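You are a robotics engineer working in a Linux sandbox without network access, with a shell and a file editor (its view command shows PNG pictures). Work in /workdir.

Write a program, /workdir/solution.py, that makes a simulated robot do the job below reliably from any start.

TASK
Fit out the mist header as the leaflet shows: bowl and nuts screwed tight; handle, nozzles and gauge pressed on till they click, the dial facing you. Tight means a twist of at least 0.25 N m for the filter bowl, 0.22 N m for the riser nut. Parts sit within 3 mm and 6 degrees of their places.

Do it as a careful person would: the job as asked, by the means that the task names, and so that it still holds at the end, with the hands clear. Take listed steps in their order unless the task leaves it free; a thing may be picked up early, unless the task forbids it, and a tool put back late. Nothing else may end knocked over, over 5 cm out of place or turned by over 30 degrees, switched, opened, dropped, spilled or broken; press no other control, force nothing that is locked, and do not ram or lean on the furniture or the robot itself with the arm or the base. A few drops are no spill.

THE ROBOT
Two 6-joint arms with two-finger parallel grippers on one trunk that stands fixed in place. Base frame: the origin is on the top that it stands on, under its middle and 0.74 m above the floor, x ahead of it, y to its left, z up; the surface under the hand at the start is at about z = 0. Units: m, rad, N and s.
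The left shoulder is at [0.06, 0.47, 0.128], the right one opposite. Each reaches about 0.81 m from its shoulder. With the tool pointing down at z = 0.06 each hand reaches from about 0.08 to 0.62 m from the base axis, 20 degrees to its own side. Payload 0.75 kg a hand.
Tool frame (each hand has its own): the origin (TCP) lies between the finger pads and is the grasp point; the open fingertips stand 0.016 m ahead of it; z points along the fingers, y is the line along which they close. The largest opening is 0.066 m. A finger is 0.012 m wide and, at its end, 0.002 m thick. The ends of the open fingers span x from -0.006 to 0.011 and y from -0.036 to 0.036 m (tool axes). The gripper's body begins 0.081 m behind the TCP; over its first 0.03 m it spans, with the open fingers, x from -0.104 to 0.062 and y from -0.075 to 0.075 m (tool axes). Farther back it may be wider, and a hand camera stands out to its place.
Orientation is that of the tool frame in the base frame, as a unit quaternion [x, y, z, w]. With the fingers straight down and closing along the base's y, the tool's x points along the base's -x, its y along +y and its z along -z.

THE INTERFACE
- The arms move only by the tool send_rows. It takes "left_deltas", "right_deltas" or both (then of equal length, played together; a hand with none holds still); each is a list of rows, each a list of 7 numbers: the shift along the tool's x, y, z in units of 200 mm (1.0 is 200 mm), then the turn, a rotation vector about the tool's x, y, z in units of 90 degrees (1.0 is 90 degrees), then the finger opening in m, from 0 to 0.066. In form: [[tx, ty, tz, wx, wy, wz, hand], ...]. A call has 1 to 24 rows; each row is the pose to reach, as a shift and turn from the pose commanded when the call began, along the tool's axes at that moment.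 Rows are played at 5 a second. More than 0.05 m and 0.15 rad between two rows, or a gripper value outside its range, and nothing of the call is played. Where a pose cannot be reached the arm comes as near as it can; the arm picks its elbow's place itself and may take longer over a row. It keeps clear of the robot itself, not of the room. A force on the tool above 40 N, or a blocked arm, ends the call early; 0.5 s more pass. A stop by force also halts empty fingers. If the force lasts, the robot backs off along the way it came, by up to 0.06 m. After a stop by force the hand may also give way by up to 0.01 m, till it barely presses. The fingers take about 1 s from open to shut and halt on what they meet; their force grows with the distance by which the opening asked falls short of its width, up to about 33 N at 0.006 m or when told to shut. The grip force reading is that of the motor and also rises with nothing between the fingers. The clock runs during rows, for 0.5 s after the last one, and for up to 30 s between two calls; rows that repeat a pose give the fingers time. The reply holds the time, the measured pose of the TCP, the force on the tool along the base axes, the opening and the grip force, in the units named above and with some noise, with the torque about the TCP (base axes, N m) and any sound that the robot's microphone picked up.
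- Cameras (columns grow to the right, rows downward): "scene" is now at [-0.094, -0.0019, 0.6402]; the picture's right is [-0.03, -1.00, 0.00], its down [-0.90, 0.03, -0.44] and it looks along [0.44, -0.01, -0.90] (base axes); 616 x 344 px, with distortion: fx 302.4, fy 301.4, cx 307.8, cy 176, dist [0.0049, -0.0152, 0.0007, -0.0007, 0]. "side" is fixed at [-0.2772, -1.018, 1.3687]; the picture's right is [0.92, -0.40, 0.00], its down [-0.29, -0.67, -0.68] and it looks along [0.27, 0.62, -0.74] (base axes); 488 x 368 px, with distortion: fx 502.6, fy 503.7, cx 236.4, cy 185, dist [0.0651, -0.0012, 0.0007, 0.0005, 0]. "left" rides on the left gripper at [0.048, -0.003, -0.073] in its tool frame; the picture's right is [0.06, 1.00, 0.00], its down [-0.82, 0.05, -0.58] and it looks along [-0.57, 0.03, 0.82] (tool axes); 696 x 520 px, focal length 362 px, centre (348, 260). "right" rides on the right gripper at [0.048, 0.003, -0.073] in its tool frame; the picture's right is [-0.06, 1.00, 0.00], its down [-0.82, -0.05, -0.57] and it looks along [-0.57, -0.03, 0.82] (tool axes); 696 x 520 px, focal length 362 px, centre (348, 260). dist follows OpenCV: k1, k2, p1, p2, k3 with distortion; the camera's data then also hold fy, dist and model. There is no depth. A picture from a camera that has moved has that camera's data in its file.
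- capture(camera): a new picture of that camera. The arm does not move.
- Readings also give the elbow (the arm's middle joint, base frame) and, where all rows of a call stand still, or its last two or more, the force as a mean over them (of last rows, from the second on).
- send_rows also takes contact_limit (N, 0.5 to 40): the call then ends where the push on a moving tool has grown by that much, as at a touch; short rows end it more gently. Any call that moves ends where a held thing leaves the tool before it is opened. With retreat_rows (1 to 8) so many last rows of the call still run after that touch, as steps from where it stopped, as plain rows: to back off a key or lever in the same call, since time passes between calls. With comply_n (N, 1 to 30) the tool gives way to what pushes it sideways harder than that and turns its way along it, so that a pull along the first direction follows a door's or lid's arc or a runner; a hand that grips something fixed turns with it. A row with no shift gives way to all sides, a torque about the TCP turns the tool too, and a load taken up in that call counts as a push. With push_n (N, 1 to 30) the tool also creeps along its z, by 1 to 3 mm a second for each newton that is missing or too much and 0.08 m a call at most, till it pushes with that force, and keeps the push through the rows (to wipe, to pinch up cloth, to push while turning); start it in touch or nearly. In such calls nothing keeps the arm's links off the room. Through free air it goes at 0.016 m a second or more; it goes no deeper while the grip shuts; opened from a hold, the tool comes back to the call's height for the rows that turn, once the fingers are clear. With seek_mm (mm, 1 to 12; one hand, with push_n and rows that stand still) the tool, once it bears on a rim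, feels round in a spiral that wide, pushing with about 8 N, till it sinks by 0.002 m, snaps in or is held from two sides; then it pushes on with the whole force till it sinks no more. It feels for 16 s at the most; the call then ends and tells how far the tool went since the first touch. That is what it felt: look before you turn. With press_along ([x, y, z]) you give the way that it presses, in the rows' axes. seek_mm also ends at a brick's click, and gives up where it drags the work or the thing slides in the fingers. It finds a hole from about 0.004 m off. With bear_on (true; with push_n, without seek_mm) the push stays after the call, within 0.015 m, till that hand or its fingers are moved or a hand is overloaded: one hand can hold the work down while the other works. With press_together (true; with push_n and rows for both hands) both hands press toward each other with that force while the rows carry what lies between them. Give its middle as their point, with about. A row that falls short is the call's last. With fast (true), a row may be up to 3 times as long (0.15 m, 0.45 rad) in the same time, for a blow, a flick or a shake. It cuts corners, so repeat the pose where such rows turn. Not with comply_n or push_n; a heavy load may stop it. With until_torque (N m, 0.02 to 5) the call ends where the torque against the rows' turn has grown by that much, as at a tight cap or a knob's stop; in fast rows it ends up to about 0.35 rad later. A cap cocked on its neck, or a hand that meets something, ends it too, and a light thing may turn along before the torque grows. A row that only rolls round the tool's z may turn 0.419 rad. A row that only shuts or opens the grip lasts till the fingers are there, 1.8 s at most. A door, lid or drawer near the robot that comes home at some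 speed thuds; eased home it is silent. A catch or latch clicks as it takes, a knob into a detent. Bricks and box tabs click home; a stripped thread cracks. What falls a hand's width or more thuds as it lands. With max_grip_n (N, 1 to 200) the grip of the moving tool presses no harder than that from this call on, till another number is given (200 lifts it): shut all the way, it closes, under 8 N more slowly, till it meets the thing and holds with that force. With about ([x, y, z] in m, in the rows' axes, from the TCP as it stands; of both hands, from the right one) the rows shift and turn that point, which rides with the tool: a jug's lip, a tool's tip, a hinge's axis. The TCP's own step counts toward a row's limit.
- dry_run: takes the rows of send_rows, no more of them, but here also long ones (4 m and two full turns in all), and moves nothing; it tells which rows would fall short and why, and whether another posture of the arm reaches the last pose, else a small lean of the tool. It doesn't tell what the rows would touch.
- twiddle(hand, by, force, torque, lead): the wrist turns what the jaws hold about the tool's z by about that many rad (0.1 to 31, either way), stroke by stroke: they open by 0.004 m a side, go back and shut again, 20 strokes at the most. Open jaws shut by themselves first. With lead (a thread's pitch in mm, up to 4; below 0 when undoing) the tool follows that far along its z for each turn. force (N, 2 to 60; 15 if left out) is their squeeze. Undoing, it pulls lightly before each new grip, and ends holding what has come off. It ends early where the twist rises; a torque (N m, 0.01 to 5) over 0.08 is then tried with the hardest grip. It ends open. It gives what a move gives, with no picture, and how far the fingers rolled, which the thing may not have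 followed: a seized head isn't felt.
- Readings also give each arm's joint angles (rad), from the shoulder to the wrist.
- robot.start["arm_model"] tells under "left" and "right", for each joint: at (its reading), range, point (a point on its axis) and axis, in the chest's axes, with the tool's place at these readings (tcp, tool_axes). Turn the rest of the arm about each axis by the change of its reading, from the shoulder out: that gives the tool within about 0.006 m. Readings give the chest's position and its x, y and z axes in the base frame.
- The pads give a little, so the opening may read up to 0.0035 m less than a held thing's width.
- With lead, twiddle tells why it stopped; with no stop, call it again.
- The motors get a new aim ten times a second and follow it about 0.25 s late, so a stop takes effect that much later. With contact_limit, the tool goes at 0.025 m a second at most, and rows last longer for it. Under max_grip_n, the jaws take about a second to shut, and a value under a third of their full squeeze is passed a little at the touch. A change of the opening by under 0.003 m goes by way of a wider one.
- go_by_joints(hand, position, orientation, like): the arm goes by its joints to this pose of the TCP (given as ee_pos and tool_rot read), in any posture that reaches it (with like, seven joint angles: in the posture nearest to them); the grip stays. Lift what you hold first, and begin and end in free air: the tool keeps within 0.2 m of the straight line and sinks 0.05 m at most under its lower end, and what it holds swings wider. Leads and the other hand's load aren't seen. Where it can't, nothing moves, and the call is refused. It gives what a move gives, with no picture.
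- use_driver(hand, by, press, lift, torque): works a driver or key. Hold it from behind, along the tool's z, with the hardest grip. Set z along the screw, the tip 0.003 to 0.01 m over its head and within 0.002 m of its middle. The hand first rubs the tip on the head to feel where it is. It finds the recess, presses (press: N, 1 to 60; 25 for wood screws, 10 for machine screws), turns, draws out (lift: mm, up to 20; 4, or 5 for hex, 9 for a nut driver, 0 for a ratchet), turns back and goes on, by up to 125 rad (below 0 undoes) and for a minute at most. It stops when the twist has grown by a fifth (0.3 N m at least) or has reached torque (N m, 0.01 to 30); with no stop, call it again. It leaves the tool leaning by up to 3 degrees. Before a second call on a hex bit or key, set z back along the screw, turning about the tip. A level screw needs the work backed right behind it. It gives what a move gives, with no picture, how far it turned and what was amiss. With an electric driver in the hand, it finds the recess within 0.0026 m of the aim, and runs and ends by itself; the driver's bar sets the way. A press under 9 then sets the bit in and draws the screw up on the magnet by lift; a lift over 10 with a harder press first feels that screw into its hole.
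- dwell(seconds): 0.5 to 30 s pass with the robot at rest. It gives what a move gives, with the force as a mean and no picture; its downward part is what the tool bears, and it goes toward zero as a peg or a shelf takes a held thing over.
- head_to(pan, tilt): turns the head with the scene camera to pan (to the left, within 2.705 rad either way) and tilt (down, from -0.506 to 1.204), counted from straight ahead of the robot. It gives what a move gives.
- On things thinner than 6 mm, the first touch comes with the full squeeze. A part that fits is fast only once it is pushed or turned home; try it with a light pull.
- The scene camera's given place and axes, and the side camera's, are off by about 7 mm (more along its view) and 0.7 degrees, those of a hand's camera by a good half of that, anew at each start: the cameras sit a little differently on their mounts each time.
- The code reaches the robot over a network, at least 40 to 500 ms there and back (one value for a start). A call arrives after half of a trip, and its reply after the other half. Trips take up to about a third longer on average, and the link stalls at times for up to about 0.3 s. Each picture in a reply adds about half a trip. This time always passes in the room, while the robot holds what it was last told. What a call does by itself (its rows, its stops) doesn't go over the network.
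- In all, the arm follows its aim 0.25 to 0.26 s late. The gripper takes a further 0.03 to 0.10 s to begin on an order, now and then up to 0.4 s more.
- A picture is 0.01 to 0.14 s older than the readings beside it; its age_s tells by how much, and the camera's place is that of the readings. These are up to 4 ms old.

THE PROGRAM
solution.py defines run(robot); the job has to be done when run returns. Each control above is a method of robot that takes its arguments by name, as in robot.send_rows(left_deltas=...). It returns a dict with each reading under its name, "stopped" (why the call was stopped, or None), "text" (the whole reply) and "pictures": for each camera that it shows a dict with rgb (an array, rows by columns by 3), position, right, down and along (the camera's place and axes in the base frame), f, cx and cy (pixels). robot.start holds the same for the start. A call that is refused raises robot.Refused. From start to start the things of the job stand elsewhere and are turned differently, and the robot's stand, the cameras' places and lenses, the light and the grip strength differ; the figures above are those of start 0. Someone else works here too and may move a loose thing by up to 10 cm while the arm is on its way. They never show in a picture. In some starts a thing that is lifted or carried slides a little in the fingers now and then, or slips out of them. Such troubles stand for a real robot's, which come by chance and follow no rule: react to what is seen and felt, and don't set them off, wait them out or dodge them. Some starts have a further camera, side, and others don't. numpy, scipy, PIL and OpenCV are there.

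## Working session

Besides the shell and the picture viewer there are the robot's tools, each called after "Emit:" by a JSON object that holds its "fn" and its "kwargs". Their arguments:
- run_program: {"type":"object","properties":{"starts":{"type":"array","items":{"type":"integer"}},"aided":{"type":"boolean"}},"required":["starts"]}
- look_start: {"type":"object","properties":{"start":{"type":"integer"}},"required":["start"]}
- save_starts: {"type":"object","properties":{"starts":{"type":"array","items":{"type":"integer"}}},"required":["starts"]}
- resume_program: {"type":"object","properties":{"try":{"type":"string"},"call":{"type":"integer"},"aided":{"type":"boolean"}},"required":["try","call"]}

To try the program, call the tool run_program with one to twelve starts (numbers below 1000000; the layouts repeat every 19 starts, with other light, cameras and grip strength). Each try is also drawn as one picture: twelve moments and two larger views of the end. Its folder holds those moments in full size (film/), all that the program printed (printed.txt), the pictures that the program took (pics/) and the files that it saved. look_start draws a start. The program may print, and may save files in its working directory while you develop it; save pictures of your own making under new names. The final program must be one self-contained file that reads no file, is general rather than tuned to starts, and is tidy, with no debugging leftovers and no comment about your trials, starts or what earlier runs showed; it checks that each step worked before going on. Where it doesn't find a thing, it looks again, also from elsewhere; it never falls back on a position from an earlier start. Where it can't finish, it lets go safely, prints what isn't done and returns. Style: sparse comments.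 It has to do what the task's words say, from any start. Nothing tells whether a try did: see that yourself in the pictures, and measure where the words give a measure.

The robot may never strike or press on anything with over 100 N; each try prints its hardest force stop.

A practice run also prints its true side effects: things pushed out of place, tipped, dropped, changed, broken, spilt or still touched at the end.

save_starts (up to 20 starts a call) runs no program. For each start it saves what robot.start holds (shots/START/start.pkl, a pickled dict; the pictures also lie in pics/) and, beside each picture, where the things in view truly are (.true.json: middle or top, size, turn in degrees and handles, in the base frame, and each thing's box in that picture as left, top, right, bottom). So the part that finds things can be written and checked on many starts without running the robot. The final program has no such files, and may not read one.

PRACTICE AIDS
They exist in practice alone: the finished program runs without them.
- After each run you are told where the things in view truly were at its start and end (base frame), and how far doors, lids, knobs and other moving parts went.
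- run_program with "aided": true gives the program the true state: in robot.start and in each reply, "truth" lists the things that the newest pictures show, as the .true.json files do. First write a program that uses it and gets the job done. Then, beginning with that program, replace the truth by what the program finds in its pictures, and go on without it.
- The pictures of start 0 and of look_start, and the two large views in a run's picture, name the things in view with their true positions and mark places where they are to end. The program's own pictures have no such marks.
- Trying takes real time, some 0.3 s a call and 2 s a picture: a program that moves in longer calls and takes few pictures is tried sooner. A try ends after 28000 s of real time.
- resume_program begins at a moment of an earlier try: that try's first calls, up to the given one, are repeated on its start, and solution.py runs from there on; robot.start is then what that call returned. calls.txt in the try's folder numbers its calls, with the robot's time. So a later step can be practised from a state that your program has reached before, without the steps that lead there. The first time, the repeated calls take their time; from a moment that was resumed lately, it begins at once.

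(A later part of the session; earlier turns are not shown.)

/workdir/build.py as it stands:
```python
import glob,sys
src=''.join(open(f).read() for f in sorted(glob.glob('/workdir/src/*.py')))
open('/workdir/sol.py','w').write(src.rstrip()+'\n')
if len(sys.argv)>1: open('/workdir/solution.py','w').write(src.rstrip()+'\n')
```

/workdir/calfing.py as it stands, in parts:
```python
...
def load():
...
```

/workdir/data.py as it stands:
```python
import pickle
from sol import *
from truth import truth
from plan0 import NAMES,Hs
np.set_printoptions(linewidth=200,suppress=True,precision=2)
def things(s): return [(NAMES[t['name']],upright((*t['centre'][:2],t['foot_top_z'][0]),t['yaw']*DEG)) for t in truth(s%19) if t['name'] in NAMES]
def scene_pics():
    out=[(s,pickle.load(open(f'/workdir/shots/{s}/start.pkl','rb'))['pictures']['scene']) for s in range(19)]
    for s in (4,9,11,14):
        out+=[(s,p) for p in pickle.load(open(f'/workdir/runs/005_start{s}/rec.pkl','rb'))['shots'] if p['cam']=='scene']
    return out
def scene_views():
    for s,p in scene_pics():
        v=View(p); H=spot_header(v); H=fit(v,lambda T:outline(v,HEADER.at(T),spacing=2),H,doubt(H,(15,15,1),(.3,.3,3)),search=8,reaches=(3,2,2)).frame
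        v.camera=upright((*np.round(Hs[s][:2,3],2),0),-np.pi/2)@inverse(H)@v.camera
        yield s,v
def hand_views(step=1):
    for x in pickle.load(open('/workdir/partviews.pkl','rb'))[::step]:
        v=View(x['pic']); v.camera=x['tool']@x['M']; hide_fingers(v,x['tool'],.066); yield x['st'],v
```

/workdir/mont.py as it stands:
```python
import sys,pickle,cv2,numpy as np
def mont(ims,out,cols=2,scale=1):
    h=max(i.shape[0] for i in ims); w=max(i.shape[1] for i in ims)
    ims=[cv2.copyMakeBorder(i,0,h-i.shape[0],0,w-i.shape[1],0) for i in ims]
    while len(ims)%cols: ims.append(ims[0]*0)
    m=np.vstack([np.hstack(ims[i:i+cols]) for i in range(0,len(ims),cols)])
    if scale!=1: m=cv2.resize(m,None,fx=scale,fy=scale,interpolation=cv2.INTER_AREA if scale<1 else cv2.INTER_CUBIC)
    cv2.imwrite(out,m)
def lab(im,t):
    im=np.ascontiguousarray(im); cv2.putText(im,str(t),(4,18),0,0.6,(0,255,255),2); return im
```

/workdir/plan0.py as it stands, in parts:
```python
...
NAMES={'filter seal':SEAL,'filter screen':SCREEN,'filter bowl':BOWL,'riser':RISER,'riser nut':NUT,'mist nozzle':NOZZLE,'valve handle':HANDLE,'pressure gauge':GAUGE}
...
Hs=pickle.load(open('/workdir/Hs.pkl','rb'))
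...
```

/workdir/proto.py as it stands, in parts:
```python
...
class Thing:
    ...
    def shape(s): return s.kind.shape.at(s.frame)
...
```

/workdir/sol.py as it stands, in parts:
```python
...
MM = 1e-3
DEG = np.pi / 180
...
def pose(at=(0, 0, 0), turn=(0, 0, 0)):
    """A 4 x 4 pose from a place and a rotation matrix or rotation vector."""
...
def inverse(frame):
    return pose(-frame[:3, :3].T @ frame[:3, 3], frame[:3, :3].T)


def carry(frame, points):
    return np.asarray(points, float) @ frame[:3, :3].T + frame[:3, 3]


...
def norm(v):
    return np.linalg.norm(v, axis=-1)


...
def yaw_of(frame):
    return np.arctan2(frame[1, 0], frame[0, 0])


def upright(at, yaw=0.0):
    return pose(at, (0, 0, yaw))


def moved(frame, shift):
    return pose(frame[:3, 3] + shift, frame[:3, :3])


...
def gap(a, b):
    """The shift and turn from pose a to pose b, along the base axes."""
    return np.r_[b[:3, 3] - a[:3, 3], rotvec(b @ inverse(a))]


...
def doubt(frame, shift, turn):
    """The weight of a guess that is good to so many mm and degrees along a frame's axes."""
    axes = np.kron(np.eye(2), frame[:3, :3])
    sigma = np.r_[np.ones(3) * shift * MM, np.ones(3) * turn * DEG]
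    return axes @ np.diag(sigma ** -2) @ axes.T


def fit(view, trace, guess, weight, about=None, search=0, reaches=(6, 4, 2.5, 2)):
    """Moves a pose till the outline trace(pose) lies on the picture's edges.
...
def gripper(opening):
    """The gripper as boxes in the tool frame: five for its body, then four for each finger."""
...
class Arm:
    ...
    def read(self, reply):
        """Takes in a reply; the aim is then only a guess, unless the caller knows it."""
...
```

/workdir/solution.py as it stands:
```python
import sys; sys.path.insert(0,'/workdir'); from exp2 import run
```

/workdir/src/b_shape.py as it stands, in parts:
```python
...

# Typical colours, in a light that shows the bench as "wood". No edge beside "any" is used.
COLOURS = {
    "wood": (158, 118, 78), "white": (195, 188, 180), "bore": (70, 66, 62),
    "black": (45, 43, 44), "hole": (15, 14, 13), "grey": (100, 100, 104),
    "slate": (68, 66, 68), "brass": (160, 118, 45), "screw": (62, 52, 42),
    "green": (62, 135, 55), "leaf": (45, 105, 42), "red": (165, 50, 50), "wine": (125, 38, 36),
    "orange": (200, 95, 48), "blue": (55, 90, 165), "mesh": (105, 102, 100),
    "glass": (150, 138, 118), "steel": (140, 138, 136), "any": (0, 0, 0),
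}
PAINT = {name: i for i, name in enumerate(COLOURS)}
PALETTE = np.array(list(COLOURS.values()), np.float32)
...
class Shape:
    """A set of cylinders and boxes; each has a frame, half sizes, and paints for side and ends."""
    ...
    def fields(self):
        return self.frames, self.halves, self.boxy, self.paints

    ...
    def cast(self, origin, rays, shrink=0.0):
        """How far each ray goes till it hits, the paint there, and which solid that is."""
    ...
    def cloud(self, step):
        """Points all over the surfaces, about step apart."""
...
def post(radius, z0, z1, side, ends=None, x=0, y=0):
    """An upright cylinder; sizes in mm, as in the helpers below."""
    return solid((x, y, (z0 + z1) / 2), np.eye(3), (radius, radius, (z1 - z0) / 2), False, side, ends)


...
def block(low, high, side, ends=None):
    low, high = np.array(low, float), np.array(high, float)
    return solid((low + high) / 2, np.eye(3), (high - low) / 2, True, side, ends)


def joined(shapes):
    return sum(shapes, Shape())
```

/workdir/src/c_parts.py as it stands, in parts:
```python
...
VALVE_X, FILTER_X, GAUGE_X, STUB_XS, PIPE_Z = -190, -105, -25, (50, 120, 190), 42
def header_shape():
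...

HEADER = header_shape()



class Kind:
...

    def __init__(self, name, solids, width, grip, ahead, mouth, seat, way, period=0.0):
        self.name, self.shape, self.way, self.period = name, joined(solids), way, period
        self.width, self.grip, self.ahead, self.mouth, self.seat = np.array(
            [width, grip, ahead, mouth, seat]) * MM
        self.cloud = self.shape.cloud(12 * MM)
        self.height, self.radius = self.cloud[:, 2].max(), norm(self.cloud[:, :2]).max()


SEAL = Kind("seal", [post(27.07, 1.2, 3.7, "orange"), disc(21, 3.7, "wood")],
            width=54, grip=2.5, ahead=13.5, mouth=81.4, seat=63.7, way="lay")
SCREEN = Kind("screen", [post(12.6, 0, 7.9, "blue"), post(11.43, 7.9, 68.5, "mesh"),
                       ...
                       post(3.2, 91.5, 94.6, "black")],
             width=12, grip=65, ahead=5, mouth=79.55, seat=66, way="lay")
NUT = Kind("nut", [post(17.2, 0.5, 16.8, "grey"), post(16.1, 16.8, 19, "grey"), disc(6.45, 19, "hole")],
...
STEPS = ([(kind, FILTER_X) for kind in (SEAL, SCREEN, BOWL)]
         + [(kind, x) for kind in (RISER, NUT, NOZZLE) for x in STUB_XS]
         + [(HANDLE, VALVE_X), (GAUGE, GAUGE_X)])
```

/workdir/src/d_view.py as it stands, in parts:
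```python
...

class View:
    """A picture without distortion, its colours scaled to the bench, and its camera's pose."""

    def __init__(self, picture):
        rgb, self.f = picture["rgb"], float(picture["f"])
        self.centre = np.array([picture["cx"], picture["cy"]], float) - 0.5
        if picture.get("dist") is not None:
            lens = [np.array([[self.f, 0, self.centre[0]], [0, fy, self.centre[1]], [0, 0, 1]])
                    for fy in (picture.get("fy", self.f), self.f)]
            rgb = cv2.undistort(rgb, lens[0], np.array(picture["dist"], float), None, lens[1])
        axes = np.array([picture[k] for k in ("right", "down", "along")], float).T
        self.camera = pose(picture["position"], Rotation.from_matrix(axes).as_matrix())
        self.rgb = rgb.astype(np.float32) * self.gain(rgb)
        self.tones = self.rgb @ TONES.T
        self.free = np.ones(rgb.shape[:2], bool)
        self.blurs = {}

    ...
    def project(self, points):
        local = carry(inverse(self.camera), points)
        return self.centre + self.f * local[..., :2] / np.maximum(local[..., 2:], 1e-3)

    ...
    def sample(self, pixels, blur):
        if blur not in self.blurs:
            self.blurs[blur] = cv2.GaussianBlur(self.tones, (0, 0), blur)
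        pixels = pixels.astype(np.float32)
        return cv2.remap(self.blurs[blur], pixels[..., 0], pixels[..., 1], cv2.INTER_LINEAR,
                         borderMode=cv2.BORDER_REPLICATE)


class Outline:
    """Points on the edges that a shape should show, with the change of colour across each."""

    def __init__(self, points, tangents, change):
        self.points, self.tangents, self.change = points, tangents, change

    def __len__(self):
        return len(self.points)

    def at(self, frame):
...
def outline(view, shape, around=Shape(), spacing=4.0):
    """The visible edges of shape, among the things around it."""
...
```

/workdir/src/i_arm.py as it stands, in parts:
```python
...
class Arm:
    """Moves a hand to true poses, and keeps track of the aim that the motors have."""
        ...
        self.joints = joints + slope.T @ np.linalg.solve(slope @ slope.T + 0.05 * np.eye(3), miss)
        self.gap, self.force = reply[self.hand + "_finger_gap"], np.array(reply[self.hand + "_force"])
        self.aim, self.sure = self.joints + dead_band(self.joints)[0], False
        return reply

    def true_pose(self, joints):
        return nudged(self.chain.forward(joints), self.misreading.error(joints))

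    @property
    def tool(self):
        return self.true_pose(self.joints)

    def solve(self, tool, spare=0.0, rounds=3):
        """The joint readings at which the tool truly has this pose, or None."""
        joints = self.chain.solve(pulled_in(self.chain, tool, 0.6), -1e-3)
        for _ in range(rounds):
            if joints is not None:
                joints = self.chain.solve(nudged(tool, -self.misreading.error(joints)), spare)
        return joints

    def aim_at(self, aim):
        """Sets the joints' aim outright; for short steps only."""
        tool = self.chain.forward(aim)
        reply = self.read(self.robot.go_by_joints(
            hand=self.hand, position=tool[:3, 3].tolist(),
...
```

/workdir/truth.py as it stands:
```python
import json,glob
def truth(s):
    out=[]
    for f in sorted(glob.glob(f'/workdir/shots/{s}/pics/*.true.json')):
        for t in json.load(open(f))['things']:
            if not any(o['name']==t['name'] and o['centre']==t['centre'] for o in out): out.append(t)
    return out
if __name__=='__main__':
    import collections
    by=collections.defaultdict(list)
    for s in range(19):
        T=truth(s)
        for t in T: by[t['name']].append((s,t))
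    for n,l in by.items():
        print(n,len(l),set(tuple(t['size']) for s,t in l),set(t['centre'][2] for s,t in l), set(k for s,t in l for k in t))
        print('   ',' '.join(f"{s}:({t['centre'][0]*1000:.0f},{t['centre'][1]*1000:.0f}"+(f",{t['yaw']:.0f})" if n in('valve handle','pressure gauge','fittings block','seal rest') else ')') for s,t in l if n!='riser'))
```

```bash
cd /workdir && python3 - <<'E'
s=open('src/b_shape.py').read()
a=s.index('# Typical colours'); b=s.index('PAINT = {')
s=s[:a]+'''# Typical colours, in a light that shows the bench as "wood". No edge beside "any" is used.
COLOURS = {
    "wood": (158, 118, 78), "white": (185, 163, 144), "bore": (70, 66, 62),
    "black": (47, 40, 35), "hole": (15, 14, 13), "grey": (102, 94, 88),
    "slate": (72, 62, 54), "brass": (150, 108, 45), "screw": (62, 52, 42),
    "green": (58, 108, 52), "red": (150, 52, 42), "orange": (180, 92, 52),
    "blue": (55, 70, 103), "mesh": (101, 88, 77), "glass": (120, 108, 96),
    "steel": (135, 122, 112), "any": (0, 0, 0),
}
'''+s[b:]
open('src/b_shape.py','w').write(s)
s=open('src/c_parts.py').read()
s=s.replace('''    def __init__(self, name, solids, width, grip, ahead, mouth, seat, way, period=0.0):
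        self.name, self.shape, self.way, self.period = name, joined(solids), way, period
        self.width, self.grip, self.ahead, self.mouth, self.seat = np.array(
            [width, grip, ahead, mouth, seat]) * MM
''','''    def __init__(self, name, solids, width, grip, ahead, mouth, seat, way, stand=0, period=0.0):
        self.name, self.shape, self.way, self.period = name, joined(solids), way, period
        self.width, self.grip, self.ahead, self.mouth, self.seat, self.stand = np.array(
            [width, grip, ahead, mouth, seat, stand]) * MM
''').replace('seat=63.7, way="lay")','seat=63.7, way="lay", stand=18)').replace('seat=66, way="lay")','seat=66, way="lay", stand=8)').replace("HEADER = header_shape()\n\n\n","HEADER = header_shape()\n\n")
s+='''
# The leaflet leans back from the line of its foot. The robot's body is its mast and the arms' feet.
LEAFLET = block((-210, 0, 0), (210, 3, 297), "white").at(pose(turn=-26.8 * DEG * X))
BODY = joined([post(60, 0, 65, "any", x=-5), post(45, 65, 500, "any", x=-10)] + [
    post(radius, 0, top, "any", x=60, y=y) for y in (470, -470) for radius, top in ((110, 15), (78, 160))])
'''
open('src/c_parts.py','w').write(s)
s=open('src/d_view.py').read()
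s=s.replace("self.blurs = {}","self.blurs, self.likenesses = {}, {}")
s=s.replace('''                         borderMode=cv2.BORDER_REPLICATE)

''','''                         borderMode=cv2.BORDER_REPLICATE)

    def likeness(self, paint):
        """For each pixel, how much it looks like this paint rather than the bench, from 0 to 1."""
        if not self.likenesses:
            self.likenesses["hues"] = hues(cv2.GaussianBlur(self.rgb, (0, 0), 0.6))
        if paint not in self.likenesses:
            own, wood = (nearness(self.likenesses["hues"], p) for p in (paint, PAINT["wood"]))
            self.likenesses[paint] = own / (own + wood * (paint != PAINT["wood"]) + 0.03)
        return self.likenesses[paint]

''',1)
s=s.replace('''class View:''','''def hues(rgb):
    """Brightness, red over green and green over blue, as logarithms."""
    return np.log(rgb + 8) @ np.array([[0, 1, 0], [1, -1, 1], [0, 0, -1]], np.float32)


def nearness(seen, paint):
    typical = hues(PALETTE[paint])
    scatter = 0.055 + 0.2 * norm(typical[1:] - 0.1) * (paint != PAINT["wood"]) + 0.05 * (typical[0] < 4.1)
    miss = (seen - typical) / np.array([0.28, scatter, 1.2 * scatter], np.float32)
    return (1 + np.einsum("...i,...i", miss, miss) / 6) ** -4


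class View:''')
open('src/d_view.py','w').write(s)
E
cat > src/h_find.py <<'E'
# ---------------------------------------------------------------- finding things

CELL = 4 * MM
GRID = np.stack(np.meshgrid(np.arange(-0.08, 0.7, CELL), np.arange(-0.62, 0.62, CELL), [0.0],
                            indexing="ij"), -1)[:, :, 0]
UNTELLING = [PAINT[name] for name in ("wood", "any", "hole", "brass")]


def lookup(image, pixels, outside=0.0):
    pixels = np.clip(pixels, -9, 9999).astype(np.float32)
    return cv2.remap(image, pixels, None, cv2.INTER_LINEAR, borderValue=outside)


def spot_bar(view, height, areas):
    """Where something that lies about along y shows best; areas(x, y) gives its paints, in mm."""
    pixels = view.project(GRID + height * Z)
    run = np.arange(-70, 71) * CELL / MM
    u, v = np.meshgrid(run, run, indexing="ij")
    best = (-1.0, None)
    for yaw in np.arange(-120, -59, 2) * DEG:
        paints = areas(u * np.cos(yaw) + v * np.sin(yaw), v * np.cos(yaw) - u * np.sin(yaw))
        worth = sum(cv2.filter2D(lookup(view.likeness(PAINT[name]), pixels), -1,
                                 (area / area.sum()).astype(np.float32), borderType=cv2.BORDER_CONSTANT)
                    for name, area in paints.items())
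        at = np.unravel_index(worth.argmax(), worth.shape)
        best = max(best, (worth[at], upright(GRID[at], yaw)), key=lambda option: option[0])
    return best[1]


def spot_header(view):
    """The header's pose, or None: a white bar on wood, with the dark filter head near one end."""
    def areas(x, y):
        head = np.hypot(x - FILTER_X, y)
        return {"white": (abs(x - 10) < 222) & (abs(y) < 9) & (head > 34), "black": head < 20,
                "wood": (abs(x) < 262) & (abs(y) < 45) & (head > 45) & ((abs(y) > 30) | (x > 248))}

    guess = spot_bar(view, 50 * MM, areas)
    found = fit(view, lambda frame: outline(view, HEADER.at(frame), spacing=2), guess,
                doubt(guess, (15, 15, 1), (0.3, 0.3, 3)), search=8, reaches=(3, 2, 2))
    return upright(found.frame[:3, 3] * (1, 1, 0), yaw_of(found.frame)) if found.good(0.45) else None


def spot_leaflet(view, header):
    """The pose of the leaflet's foot, which stands behind the header, or None."""
    inside = np.array([(x, 0, z) for x in np.linspace(-200, 200, 21) for z in (6, 14)]
                      + [(x, 0, z) for x in (-203, 203) for z in range(20, 200, 12)]) * MM
    outside = np.array([(x, 0, -8) for x in np.linspace(-200, 200, 42)]
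                       + [(x, 0, z) for x in (-219, 219) for z in range(20, 200, 12)]) * MM
    lean = pose(turn=LEAFLET.frames[0, :3, :3])
    paper = view.likeness(PAINT["steel"])
    shifts = np.stack(np.meshgrid(np.arange(-0.2, 0.2, CELL), np.arange(0.08, 0.3, CELL), [0]), -1)
    places, best = carry(header, shifts.reshape(-1, 1, 3)), (0.35, None)
    for yaw in yaw_of(header) + np.arange(-20, 21, 1.5) * DEG:
        turn = pose(turn=Z * yaw) @ lean
        worth = (lookup(paper, view.project(places + carry(turn, inside)), 0.3)
                 - lookup(paper, view.project(places + carry(turn, outside)), 0.3)).mean(1)
        best = max(best, (worth.max(), upright(places[worth.argmax(), 0], yaw)), key=lambda option: option[0])
    return best[1]


def uncovered(view, shape):
    """The pixels in which none of shape shows, other than its wood."""
    mask = np.zeros(view.free.shape, np.uint8)
    angle = (np.arange(12) + 0.5) * np.pi / 6
    ring = np.array([(np.cos(a), np.sin(a), z) for a in angle for z in (-1, 1)])
    for frame, half, boxy, paints in zip(*shape.fields()):
        corners = carry(frame, (np.sign(ring) if boxy else ring) * half)
        if paints[0] != PAINT["wood"] and (corners - view.eye).dot(view.camera[:3, 2]).max() > 0.02:
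            pixels = np.clip(view.project(corners), -9999, 9999).astype(np.int32)
            cv2.fillConvexPoly(mask, cv2.convexHull(pixels), 1)
    return (view.free & (cv2.dilate(mask, np.ones((3, 3), np.uint8)) == 0)).astype(np.float32)


def probes(view, shape):
    """Points that show shape from this view with their paints, and points just around it."""
    pixels = view.project(shape.cloud(15 * MM))
    low, high = pixels.min(0), pixels.max(0)
    step = max(norm(high - low) / 36, 0.7)
    grid = np.stack(np.meshgrid(*(np.arange(a - 5 * step, b + 5 * step, step) for a, b in zip(low, high))), -1)
    rays = view.rays(grid.reshape(-1, 2))
    depth, paint, _ = shape.cast(view.eye, rays)
    hit = (paint != PAINT["wood"]).astype(np.uint8).reshape(grid.shape[:2])
    around = cv2.dilate(hit, np.ones((9, 9), np.uint8)) > cv2.dilate(hit, np.ones((3, 3), np.uint8))
    points = view.eye + rays * np.where(np.isfinite(depth), depth, np.median(depth[hit.ravel() > 0]))[:, None]
    inner, outer = (at[::len(at) // 70 + 1] for at in map(np.flatnonzero, (~np.isin(paint, UNTELLING), around)))
    return points[inner], paint[inner], points[outer]


def resemblance(view, shape, shifts, clear):
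    """How well shape, shifted by each of shifts, stands out from the bench in the clear pixels."""
    inner, paints, outer = probes(view, shape)
    inner, outer = (view.project(points + shifts[:, None]) for points in (inner, outer))
    own, beside = np.zeros(inner.shape[:2]), np.zeros(outer.shape[:2])
    for paint in set(paints):
        own[:, paints == paint] = lookup(view.likeness(paint), inner[:, paints == paint])
        beside = np.maximum(beside, lookup(view.likeness(paint), outer))
    inner, outer = lookup(clear, inner), lookup(clear, outer)
    return (((own * inner).sum(1) / (inner.sum(1) + 0.1 * len(paints))
             - (beside * outer).sum(1) / (outer.sum(1) + 1e-3)) * np.minimum(inner.mean(1) / 0.5, 1))


def sightings(view, kind, stances, clear, count=5):
    """The places where a part shows best in one of the stances, as (worth, pose)."""
    paints = set(kind.shape.paints.ravel()) - set(UNTELLING)
    hint = np.max([view.likeness(paint) for paint in paints], 0) * clear
    found = []
    for stance in stances:
        keys = carry(stance, [(x * kind.width, 0, kind.grip) for x in (0, -0.45, 0.45)])
        cells = GRID[np.max([lookup(hint, view.project(GRID + key)) for key in keys], 0) > 0.5]
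        cells = cells[(cells - view.eye) @ view.camera[:3, 2] > 0.08]
        tiles = np.floor(cells[:, :2] / 0.1) @ (100, 1)
        for tile in np.unique(tiles):
            near = cells[tiles == tile]
            middle = near.mean(0)
            worth = resemblance(view, kind.shape.at(moved(stance, middle)), near - middle, clear)
            found += [(worth[i], moved(stance, near[i])) for i in np.flatnonzero(worth > 0.25)]
    best = []
    for worth, frame in sorted(found, key=lambda option: -option[0]):
        if len(best) < count and all(norm(frame[:3, 3] - other[:3, 3]) > 0.03 for _, other in best):
            best.append((worth, frame))
    return best


E
python3 build.py
cat > surv.py <<'E'
from data import *
import time,collections
KINDS=list(dict.fromkeys(k for k,_ in STEPS))
S=collections.defaultdict(lambda:([],[])); t0=time.time(); n=0
for s,v in (scene_views() if sys.argv[1]=='s' else hand_views(9)) if (sys:=__import__('sys')) else 0:
    H=Hs[s]; T=things(s); lf=[t for t in truth(s) if t['name']=='leaflet']; n+=1
    L=upright((*lf[0]['centre'][:2],0),lf[0]['yaw']*DEG)@pose((0,-.067,0)) if lf else None
    if sys.argv[1]=='s':
        L2=spot_leaflet(v,H); print(s,None if L2 is None or L is None else np.r_[gap(L,L2)[:2]/MM,gap(L,L2)[5]/DEG].round(),L2 is not None,end='; '); L=L2
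    clear=uncovered(v,HEADER.at(H)+BODY+(LEAFLET.at(L) if L is not None else Shape()))
    for k in KINDS:
        st=[upright(Z*k.stand,y) for y in (np.arange(0,k.period,np.pi/4) if k.period else [0])]
        c=sightings(v,k,st,clear); mine=[f for kk,f in T if kk is k]
        for w,f in c:
            g=fit(v,lambda F:outline(v,k.shape.at(F),HEADER.at(H),spacing=2),f,doubt(f,(5,5,1),(.2,.2,25 if k.period else .01)),reaches=(4,3,2,2))
            w2=resemblance(v,k.shape.at(g.frame),np.zeros((1,3)),clear)[0]
            d=min(norm(f[:2,3]-m[:2,3]) for m in mine); near=[kk.name[:3] for kk,m in T if norm(f[:2,3]-m[:2,3])<.04]
            S[k.name][int(d>.018)].append((round(float(w2),2),round(float(g.share),2),*near[:int(d>.018)]))
print('\n',(time.time()-t0)/n,'s per view',n)
for k,(good,bad) in S.items():
    good.sort(); bad.sort(reverse=True); print(k,len(good),'median',good[len(good)//2],'worst',good[:5],'\n     false',len(bad),bad[:7])
E
python3 surv.py s
```

```text
0 None True; 1 None True; 2 [-29.  15.   1.] True; 3 None True; 4 [-28.   2.  -0.] True; 5 None True; 6 [-27. -24.  -0.] True; 7 [-27.   2.  -1.] True; 8 [-25.  15.  -0.] True; 9 None True; 10 None True; 11 None True; 12 None True; 13 None True; 14 None True; 15 [-39. -11.   1.] True; 16 [-15.   2.  -0.] True; 17 [-38.   0.   1.] True; 18 None True; 4 [-24.   2.  -0.] True; 9 None True; 11 None True; 14 None True; 
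 4.063434134358945 s per view 23
seal 18 median (0.4, 0.85) worst [(0.3, 0.9), (0.35, 0.76), (0.35, 1.0), (0.36, 0.7), (0.36, 0.8)] 
     false 2 [(0.39, 0.92, 'sea'), (0.27, 0.18, 'han')]
screen 18 median (0.65, 1.0) worst [(0.38, 0.53), (0.38, 0.53), (0.47, 0.83), (0.55, 0.67), (0.61, 1.0)] 
     false 79 [(0.56, 0.68, 'scr'), (0.55, 0.93, 'scr'), (0.42, 0.17, 'gau'), (0.41, 0.22, 'gau'), (0.38, 0.43, 'nut'), (0.36, 0.43), (0.35, 0.67, 'scr')]
bowl 13 median (0.76, 0.87) worst [(0.5, 0.63), (0.54, 0.42), (0.64, 0.65), (0.73, 1.0), (0.74, 0.65)] 
     false 65 [(0.74, 0.98, 'bow'), (0.47, 0.23), (0.46, 0.2, 'bow'), (0.44, 0.15, 'bow'), (0.43, 0.25), (0.41, 0.31, 'bow'), (0.41, 0.29, 'gau')]
riser 19 median (0.6, 0.84) worst [(0.2, 0.96), (0.29, 0.79), (0.37, 0.88), (0.49, 1.0), (0.51, 0.9)] 
     false 93 [(0.64, 1.0, 'ris'), (0.58, 0.28), (0.57, 0.41, 'gau'), (0.52, 0.65, 'gau'), (0.51, 0.33), (0.49, 0.7, 'gau'), (0.49, 0.47, 'gau')]
nut 47 median (0.73, 0.91) worst [(0.58, 0.81), (0.65, 1.0), (0.66, 0.76), (0.66, 0.83), (0.68, 0.83)] 
     false 67 [(0.78, 1.0, 'nut'), (0.78, 0.95, 'nut'), (0.62, 0.4, 'gau'), (0.62, 0.2), (0.6, 0.46), (0.55, 0.37, 'gau'), (0.54, 0.7)]
nozzle 44 median (0.73, 1.0) worst [(0.33, 0.62), (0.43, 0.64), (0.43, 0.95), (0.51, 0.94), (0.53, 1.0)] 
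     false 2 [(0.74, 1.0, 'noz'), (0.72, 0.94, 'noz')]
handle 23 median (0.65, 0.73) worst [(0.27, 0.41), (0.3, 0.26), (0.3, 0.32), (0.44, 0.73), (0.51, 0.95)] 
     false 65 [(0.65, 0.85, 'han'), (0.63, 1.0, 'han'), (0.43, 0.3, 'han'), (0.33, 0.33, 'han'), (0.33, 0.19, 'sea'), (0.32, 0.33, 'han'), (0.32, 0.16, 'sea')]
gauge 13 median (0.64, 0.76) worst [(0.5, 0.89), (0.53, 0.84), (0.54, 0.69), (0.6, 0.89), (0.63, 0.76)] 
     false 102 [(0.74, 0.93, 'gau'), (0.56, 0.45), (0.54, 0.64, 'bow'), (0.54, 0.6), (0.53, 0.67, 'bow'), (0.52, 0.18), (0.51, 0.56)]
```

```bash
cd /workdir && python3 - <<'E'
s=open('src/i_arm.py').read()
s=s.replace('''    def solve(self, tool, spare=0.0, rounds=3):''','''    @property
    def shape(self):
        """The arm's links and its gripper, with some to spare."""
        lean = pose(self.chain.shoulder, Z * self.joints[0]) @ pose(turn=Y * self.joints[1])
        fore = lean @ pose(Z * self.chain.upper, Y * self.joints[2])
        return (block((-75, -45, 0), (45, 45, 340), "any").at(lean) + post(42, -30, 320, "any").at(fore)
                + gripper(self.gap).at(self.tool))

    def solve(self, tool, spare=0.0, rounds=3):''')
open('src/i_arm.py','w').write(s)
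s=open('data.py').read()
s=s.replace("from plan0 import NAMES,Hs","""from plan0 import NAMES
HP={(.34,.10):(0,1,4),(.39,0):(2,),(.44,.15):(3,11),(.39,-.05):(5,12),(.29,.05):(6,),(.29,.10):(7,17),(.34,.05):(8,),(.44,0):(9,14),(.39,.05):(10,16,18),(.39,.15):(13,),(.34,0):(15,)}
Hs={s:upright((*p,0),-np.pi/2) for p,l in HP.items() for s in l}
class Fk:
    def __init__(s,st): s.start=st
""")
a=s.index('def scene_pics'); b=s.index('def hand_views')
s=s[:a]+'''def scene_views():
    out=[]
    for s in range(19):
        st=pickle.load(open(f'/workdir/shots/{s}/start.pkl','rb')); out.append((s,st['pictures']['scene'],joined(Arm(Fk(st),h).shape for h in('left','right'))))
    for s in (4,9,11,14):
        out+=[(s,p,Shape()) for p in pickle.load(open(f'/workdir/runs/005_start{s}/rec.pkl','rb'))['shots'] if p['cam']=='scene']
    for s,p,arms in out:
        v=View(p); v.free=uncovered(v,arms)>0; H=spot_header(v)
        if H is None: print('NO HEADER',s); continue
        if norm(gap(H,Hs[s])[:3])>.012: print('header off',s,gap(H,Hs[s])*1e3)
        v.camera=Hs[s]@inverse(H)@v.camera
        yield s,v
'''+s[b:]
open('data.py','w').write(s)
E
python3 build.py; sed -i 's/-.067,0/-.096,0/' surv.py; python3 surv.py s
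python3 - <<'E'
from data import *
from mont import *
for s,v in scene_views():
    if s==8: break
cl=uncovered(v,HEADER.at(Hs[s])+BODY+LEAFLET.at(spot_leaflet(v,Hs[s])))
g=lambda m: np.dstack([(m*255).astype(np.uint8)]*3)
mont([np.clip(v.rgb*(.5+.5*cl[...,None]),0,255).astype(np.uint8)[:,:,::-1]]+[lab(g(v.likeness(PAINT[p])),p) for p in('black','grey','glass','orange','red')],'view/a.png',2)
E
```

```text
0 None True; 1 None True; 2 [4. 1. 2.] True; 3 None True; 4 [6. 3. 0.] True; 5 None True; header off 6 [-2.24 15.94  0.    0.    0.   -1.42]
6 [-0. -2. -0.] True; 7 [-3. -1. -2.] True; 8 [ 1.  4. -1.] True; 9 None True; 10 None True; 11 None True; 12 None True; 13 None True; header off 14 [11.86 -4.88  0.    0.    0.   14.1 ]
14 None True; header off 15 [  9.28   7.84   0.     0.     0.   -11.94]
15 [-1. -5.  1.] True; 16 [-0. -1.  0.] True; 17 [ 0. -0. -0.] True; 18 None True; 4 [ 6. -1.  0.] True; 9 None True; 11 None True; header off 14 [12.27 -3.85  0.    0.    0.   13.57]
14 None True; 
 2.6732342139534326 s per view 23
seal 21 median (0.38, 0.81) worst [(0.25, 0.98), (0.31, 0.9), (0.35, 0.78), (0.35, 0.96), (0.35, 0.96)] 
     false 1 [(0.26, 0.1, 'han')]
screen 20 median (0.66, 0.97) worst [(0.53, 0.57), (0.56, 0.32), (0.57, 0.68), (0.59, 1.0), (0.61, 0.67)] 
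     false 74 [(0.49, 0.16, 'gau'), (0.43, 0.19, 'nut'), (0.42, 0.0, 'bow'), (0.38, 0.47, 'scr'), (0.38, 0.47, 'nut'), (0.38, 0.43, 'nut'), (0.36, 0.1)]
bowl 14 median (0.76, 0.86) worst [(0.45, 0.3), (0.64, 0.63), (0.7, 0.77), (0.73, 0.64), (0.73, 0.92)] 
     false 62 [(0.51, 0.17, 'gau'), (0.45, 0.25), (0.45, 0.19, 'bow'), (0.43, 0.27), (0.41, 0.21, 'gau'), (0.39, 0.26, 'bow'), (0.39, 0.13, 'bow')]
riser 18 median (0.6, 0.96) worst [(0.34, 0.9), (0.49, 0.82), (0.49, 0.84), (0.57, 0.93), (0.58, 0.86)] 
     false 73 [(0.52, 0.65, 'gau'), (0.5, 0.51, 'gau'), (0.49, 0.42, 'gau'), (0.48, 0.0), (0.47, 0.7, 'gau'), (0.46, 0.55, 'scr'), (0.46, 0.19)]
nut 47 median (0.72, 1.0) worst [(0.42, 0.89), (0.5, 0.81), (0.63, 0.83), (0.65, 1.0), (0.67, 0.76)] 
     false 60 [(0.62, 0.4, 'gau'), (0.62, 0.2, 'gau'), (0.52, 0.4, 'bow'), (0.52, 0.27), (0.5, 0.33, 'scr'), (0.49, 0.45, 'gau'), (0.49, 0.42, 'gau')]
nozzle 44 median (0.73, 1.0) worst [(0.47, 0.69), (0.58, 0.95), (0.58, 1.0), (0.59, 0.78), (0.63, 0.88)] 
     false 0 []
handle 21 median (0.67, 0.76) worst [(0.5, 0.95), (0.51, 0.9), (0.54, 0.92), (0.56, 0.94), (0.57, 0.93)] 
     false 65 [(0.48, 0.3, 'han'), (0.39, 0.25, 'han'), (0.39, 0.0), (0.35, 0.28, 'sea'), (0.33, 0.3, 'han'), (0.33, 0.14, 'sea'), (0.33, 0.0)]
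gauge 15 median (0.63, 0.91) worst [(0.29, 0.5), (0.48, 0.86), (0.49, 0.59), (0.5, 0.7), (0.53, 0.91)] 
     false 99 [(0.55, 0.75, 'bow'), (0.55, 0.43, 'scr'), (0.54, 0.66, 'bow'), (0.54, 0.0), (0.53, 0.6), (0.52, 0.51, 'scr'), (0.52, 0.36, 'scr')]
header off 6 [-2.24 15.94  0.    0.    0.   -1.42]
```

View /workdir/view/a.png

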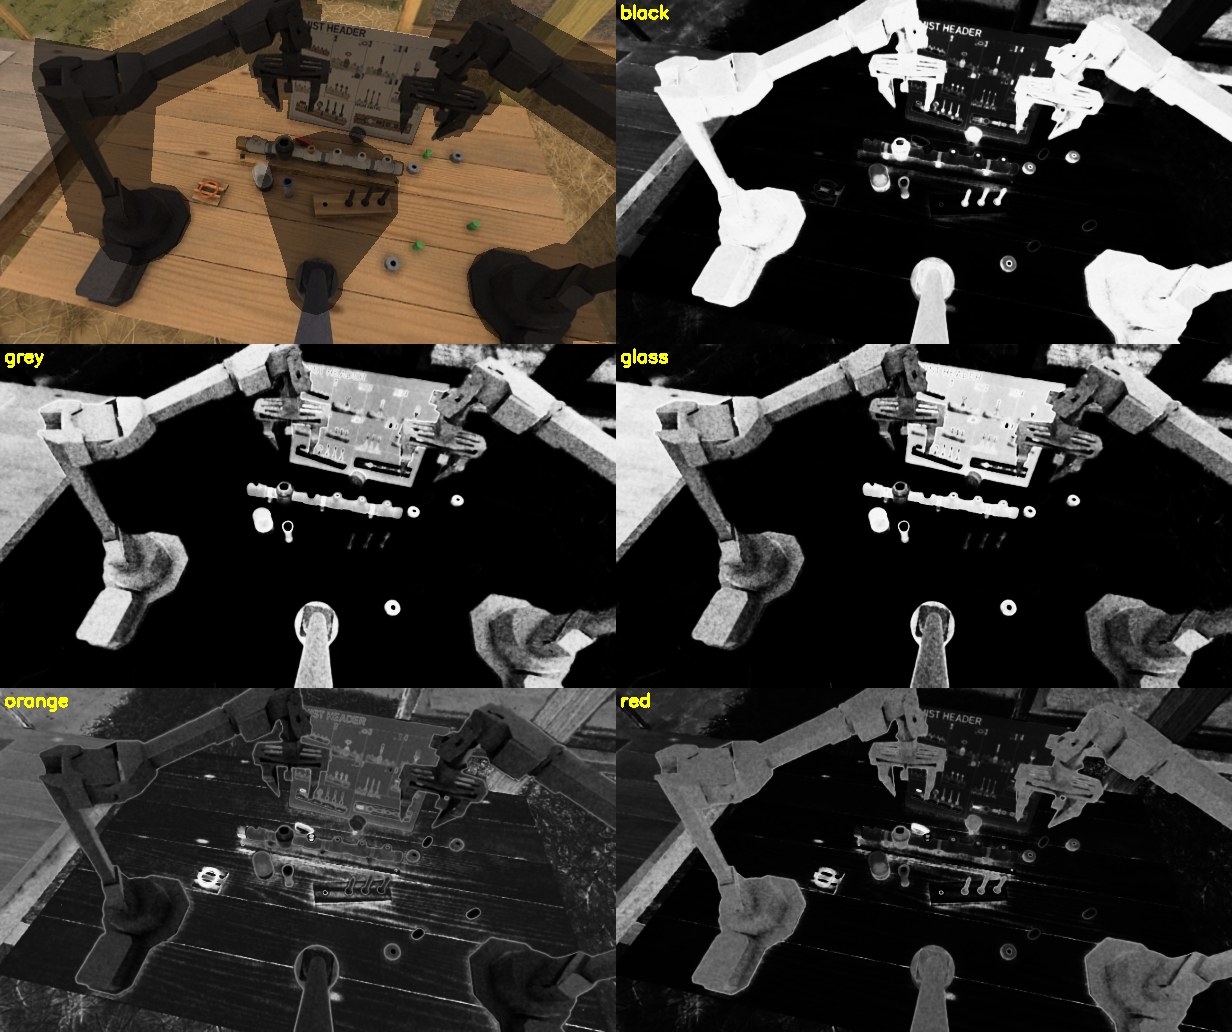

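```bash
cd /workdir && python3 - <<'E'
s=open('src/d_view.py').read()
s=s.replace("0.055 + 0.2 * norm(typical[1:] - 0.1) * (paint != PAINT[\"wood\"]) + 0.05 * (typical[0] < 4.1)","0.055 + 0.13 * norm(typical[1:] - hues(PALETTE[0])[1:]) ** 2 + 0.04 * (typical[0] < 4.1)")
s=s.replace("/ 6) ** -4","/ 10) ** -6")
open('src/d_view.py','w').write(s)
s=open('src/c_parts.py').read()
a=s.index('BODY = ')
s=s[:a]+'''BODY = joined([post(radius, 0, top, "any", x=60, y=y) for y in (470, -470) for radius, top in ((110, 15), (78, 160))]
              + [post(60, 0, 65, "any", x=-5), post(36, 50, 400, "any").at(pose(turn=-18 * DEG * Y))])
'''
open('src/c_parts.py','w').write(s)
s=open('surv.py').read()
s=s.replace("(round(float(w2),2),round(float(g.share),2),*near[:int(d>.018)])","(round(float(w2*g.share),2),round(float(w2),2),*(near[:1] or [(s,*(f[:2,3]*1e3).round().astype(int).tolist())])[:int(d>.018)])").replace("print(s,None if L2","0 and print(s,None if L2")
open('surv.py','w').write(s)
E
python3 build.py; python3 surv.py s; python3 surv.py h
```

```text
header off 6 [-2.24 15.94  0.    0.    0.   -1.42]
header off 14 [11.86 -4.88  0.    0.    0.   14.1 ]
header off 15 [  9.28   7.84   0.     0.     0.   -11.94]
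header off 14 [12.27 -3.85  0.    0.    0.   13.57]

 2.9559446832408076 s per view 23
seal 23 median (0.68, 0.72) worst [(0.46, 0.64), (0.46, 0.68), (0.49, 0.7), (0.51, 0.68), (0.54, 0.7)] 
     false 0 []
screen 23 median (0.5, 0.62) worst [(0.18, 0.56), (0.29, 0.52), (0.32, 0.69), (0.38, 0.55), (0.39, 0.59)] 
     false 84 [(0.2, 0.3, 'scr'), (0.2, 0.28, 'scr'), (0.19, 0.33, 'scr'), (0.18, 0.38, 'scr'), (0.17, 0.31, 'nut'), (0.17, 0.29, 'nut'), (0.16, 0.31, 'scr')]

 1.250361188765495 s per view 31Traceback (most recent call last):
  File "/workdir/surv.py", line 21, in <module>
    good.sort(); bad.sort(reverse=True); print(k,len(good),'median',good[len(good)//2],'worst',good[:5],'\n     false',len(bad),bad[:7])
                 ~~~~~~~~^^^^^^^^^^^^^^
TypeError: '<' not supported between instances of 'tuple' and 'str'
Traceback (most recent call last):
  File "/workdir/surv.py", line 21, in <module>
    good.sort(); bad.sort(reverse=True); print(k,len(good),'median',good[len(good)//2],'worst',good[:5],'\n     false',len(bad),bad[:7])
                 ~~~~~~~~^^^^^^^^^^^^^^
TypeError: '<' not supported between instances of 'tuple' and 'str'
```

```bash
cd /workdir && sed -i 's/good.sort(); bad.sort(reverse=True)/good.sort(); bad.sort(key=lambda x:-x[0])/' surv.py; (python3 surv.py s | tail -12) & (python3 surv.py h > h.txt); wait; cat h.txt
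```

```text
bowl 22 median (0.7, 0.76) worst [(0.26, 0.69), (0.41, 0.78), (0.42, 0.67), (0.49, 0.77), (0.61, 0.79)] 
     false 89 [(0.23, 0.35, 'gau'), (0.22, 0.38, 'scr'), (0.16, 0.36, (1, 380, 376)), (0.15, 0.41, 'gau'), (0.14, 0.33, 'gau'), (0.13, 0.47, (4, 448, 152)), (0.13, 0.3, 'nut')]
riser 69 median (0.61, 0.63) worst [(0.49, 0.61), (0.5, 0.6), (0.51, 0.56), (0.51, 0.59), (0.52, 0.59)] 
     false 44 [(0.37, 0.54, 'gau'), (0.34, 0.53, 'gau'), (0.34, 0.49, 'gau'), (0.26, 0.51, 'gau'), (0.23, 0.49, 'gau'), (0.21, 0.44, 'scr'), (0.21, 0.5, 'gau')]
nut 68 median (0.73, 0.73) worst [(0.38, 0.67), (0.45, 0.64), (0.51, 0.64), (0.54, 0.68), (0.56, 0.69)] 
     false 47 [(0.33, 0.51, 'gau'), (0.3, 0.49, 'gau'), (0.26, 0.49, 'gau'), (0.25, 0.62, 'gau'), (0.24, 0.46, (11, 660, 504)), (0.23, 0.51, 'gau'), (0.23, 0.45, 'gau')]
nozzle 69 median (0.63, 0.63) worst [(0.15, 0.38), (0.24, 0.38), (0.36, 0.4), (0.4, 0.57), (0.43, 0.49)] 
     false 0 []
handle 23 median (0.66, 0.66) worst [(0.51, 0.63), (0.53, 0.7), (0.58, 0.63), (0.59, 0.69), (0.62, 0.62)] 
     false 25 [(0.17, 0.33, 'han'), (0.17, 0.33, 'han'), (0.16, 0.33, 'han'), (0.16, 0.53, 'han'), (0.16, 0.36, 'han'), (0.16, 0.33, 'han'), (0.14, 0.31, 'han')]
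gauge 23 median (0.59, 0.71) worst [(0.29, 0.5), (0.33, 0.46), (0.37, 0.53), (0.47, 0.63), (0.47, 0.75)] 
     false 92 [(0.46, 0.46, (18, 432, 112)), (0.39, 0.49, (1, 372, 372)), (0.37, 0.5, 'bow'), (0.36, 0.54, 'bow'), (0.34, 0.47, 'bow'), (0.33, 0.51, 'scr'), (0.32, 0.49, 'bow')]

 1.376965368947675 s per view 31
screen 7 median (0.69, 0.78) worst [(0.16, 0.48), (0.6, 0.8), (0.69, 0.76), (0.69, 0.78), (0.72, 0.76)] 
     false 67 [(0.23, 0.46, 'scr'), (0.21, 0.44, 'scr'), (0.18, 0.43, (0, 372, -348)), (0.17, 0.42, 'noz'), (0.17, 0.41, (0, 384, -376)), (0.17, 0.3, 'scr'), (0.17, 0.45, 'scr')]
bowl 16 median (0.54, 0.72) worst [(0.01, 0.25), (0.22, 0.61), (0.43, 0.68), (0.47, 0.66), (0.48, 0.8)] 
     false 73 [(0.28, 0.74, 'bow'), (0.24, 0.7, 'bow'), (0.2, 0.62, (9, 204, 152)), (0.17, 0.43, (14, 292, 148)), (0.13, 0.54, 'bow'), (0.12, 0.5, 'bow'), (0.11, 0.51, (0, 140, -36))]
riser 43 median (0.59, 0.67) worst [(0.01, 0.32), (0.06, 0.52), (0.1, 0.56), (0.11, 0.56), (0.13, 0.55)] 
     false 61 [(0.46, 0.73, 'ris'), (0.3, 0.73, (0, 268, -92)), (0.27, 0.64, 'noz'), (0.26, 0.51, 'ris'), (0.23, 0.51, 'ris'), (0.22, 0.57, 'ris'), (0.22, 0.41, 'ris')]
nut 33 median (0.66, 0.66) worst [(0.27, 0.51), (0.27, 0.54), (0.39, 0.69), (0.42, 0.42), (0.43, 0.51)] 
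     false 114 [(0.29, 0.48, 'bow'), (0.28, 0.47, (4, 184, 424)), (0.27, 0.35, 'scr'), (0.22, 0.44, (4, 452, 264)), (0.2, 0.57, 'gau'), (0.15, 0.32, (0, 452, -540)), (0.14, 0.51, 'scr')]
gauge 10 median (0.55, 0.74) worst [(0.11, 0.59), (0.13, 0.57), (0.23, 0.34), (0.39, 0.63), (0.5, 0.71)] 
     false 126 [(0.39, 0.6, 'gau'), (0.37, 0.49, (4, 368, 316)), (0.3, 0.51, (4, 268, 8)), (0.26, 0.52, (11, 596, 440)), (0.23, 0.6, 'gau'), (0.22, 0.55, 'ris'), (0.21, 0.44, 'gau')]
handle 19 median (0.46, 0.7) worst [(0.01, 0.16), (0.09, 0.6), (0.14, 0.36), (0.2, 0.33), (0.34, 0.63)] 
     false 26 [(0.14, 0.46, 'han'), (0.14, 0.35, 'han'), (0.13, 0.32, 'han'), (0.13, 0.31, 'han'), (0.12, 0.39, 'han'), (0.1, 0.25, 'han'), (0.08, 0.4, 'han')]
seal 12 median (0.67, 0.74) worst [(0.21, 0.26), (0.5, 0.56), (0.55, 0.55), (0.61, 0.66), (0.63, 0.7)] 
     false 0 []
nozzle 37 median (0.61, 0.61) worst [(0.0, 0.29), (0.01, 0.29), (0.02, 0.27), (0.17, 0.18), (0.2, 0.39)] 
     false 9 [(0.24, 0.38, 'noz'), (0.17, 0.41, 'noz'), (0.16, 0.39, 'noz'), (0.15, 0.34, 'noz'), (0.15, 0.37, 'noz'), (0.14, 0.42, 'noz'), (0.13, 0.32, 'noz')]
```

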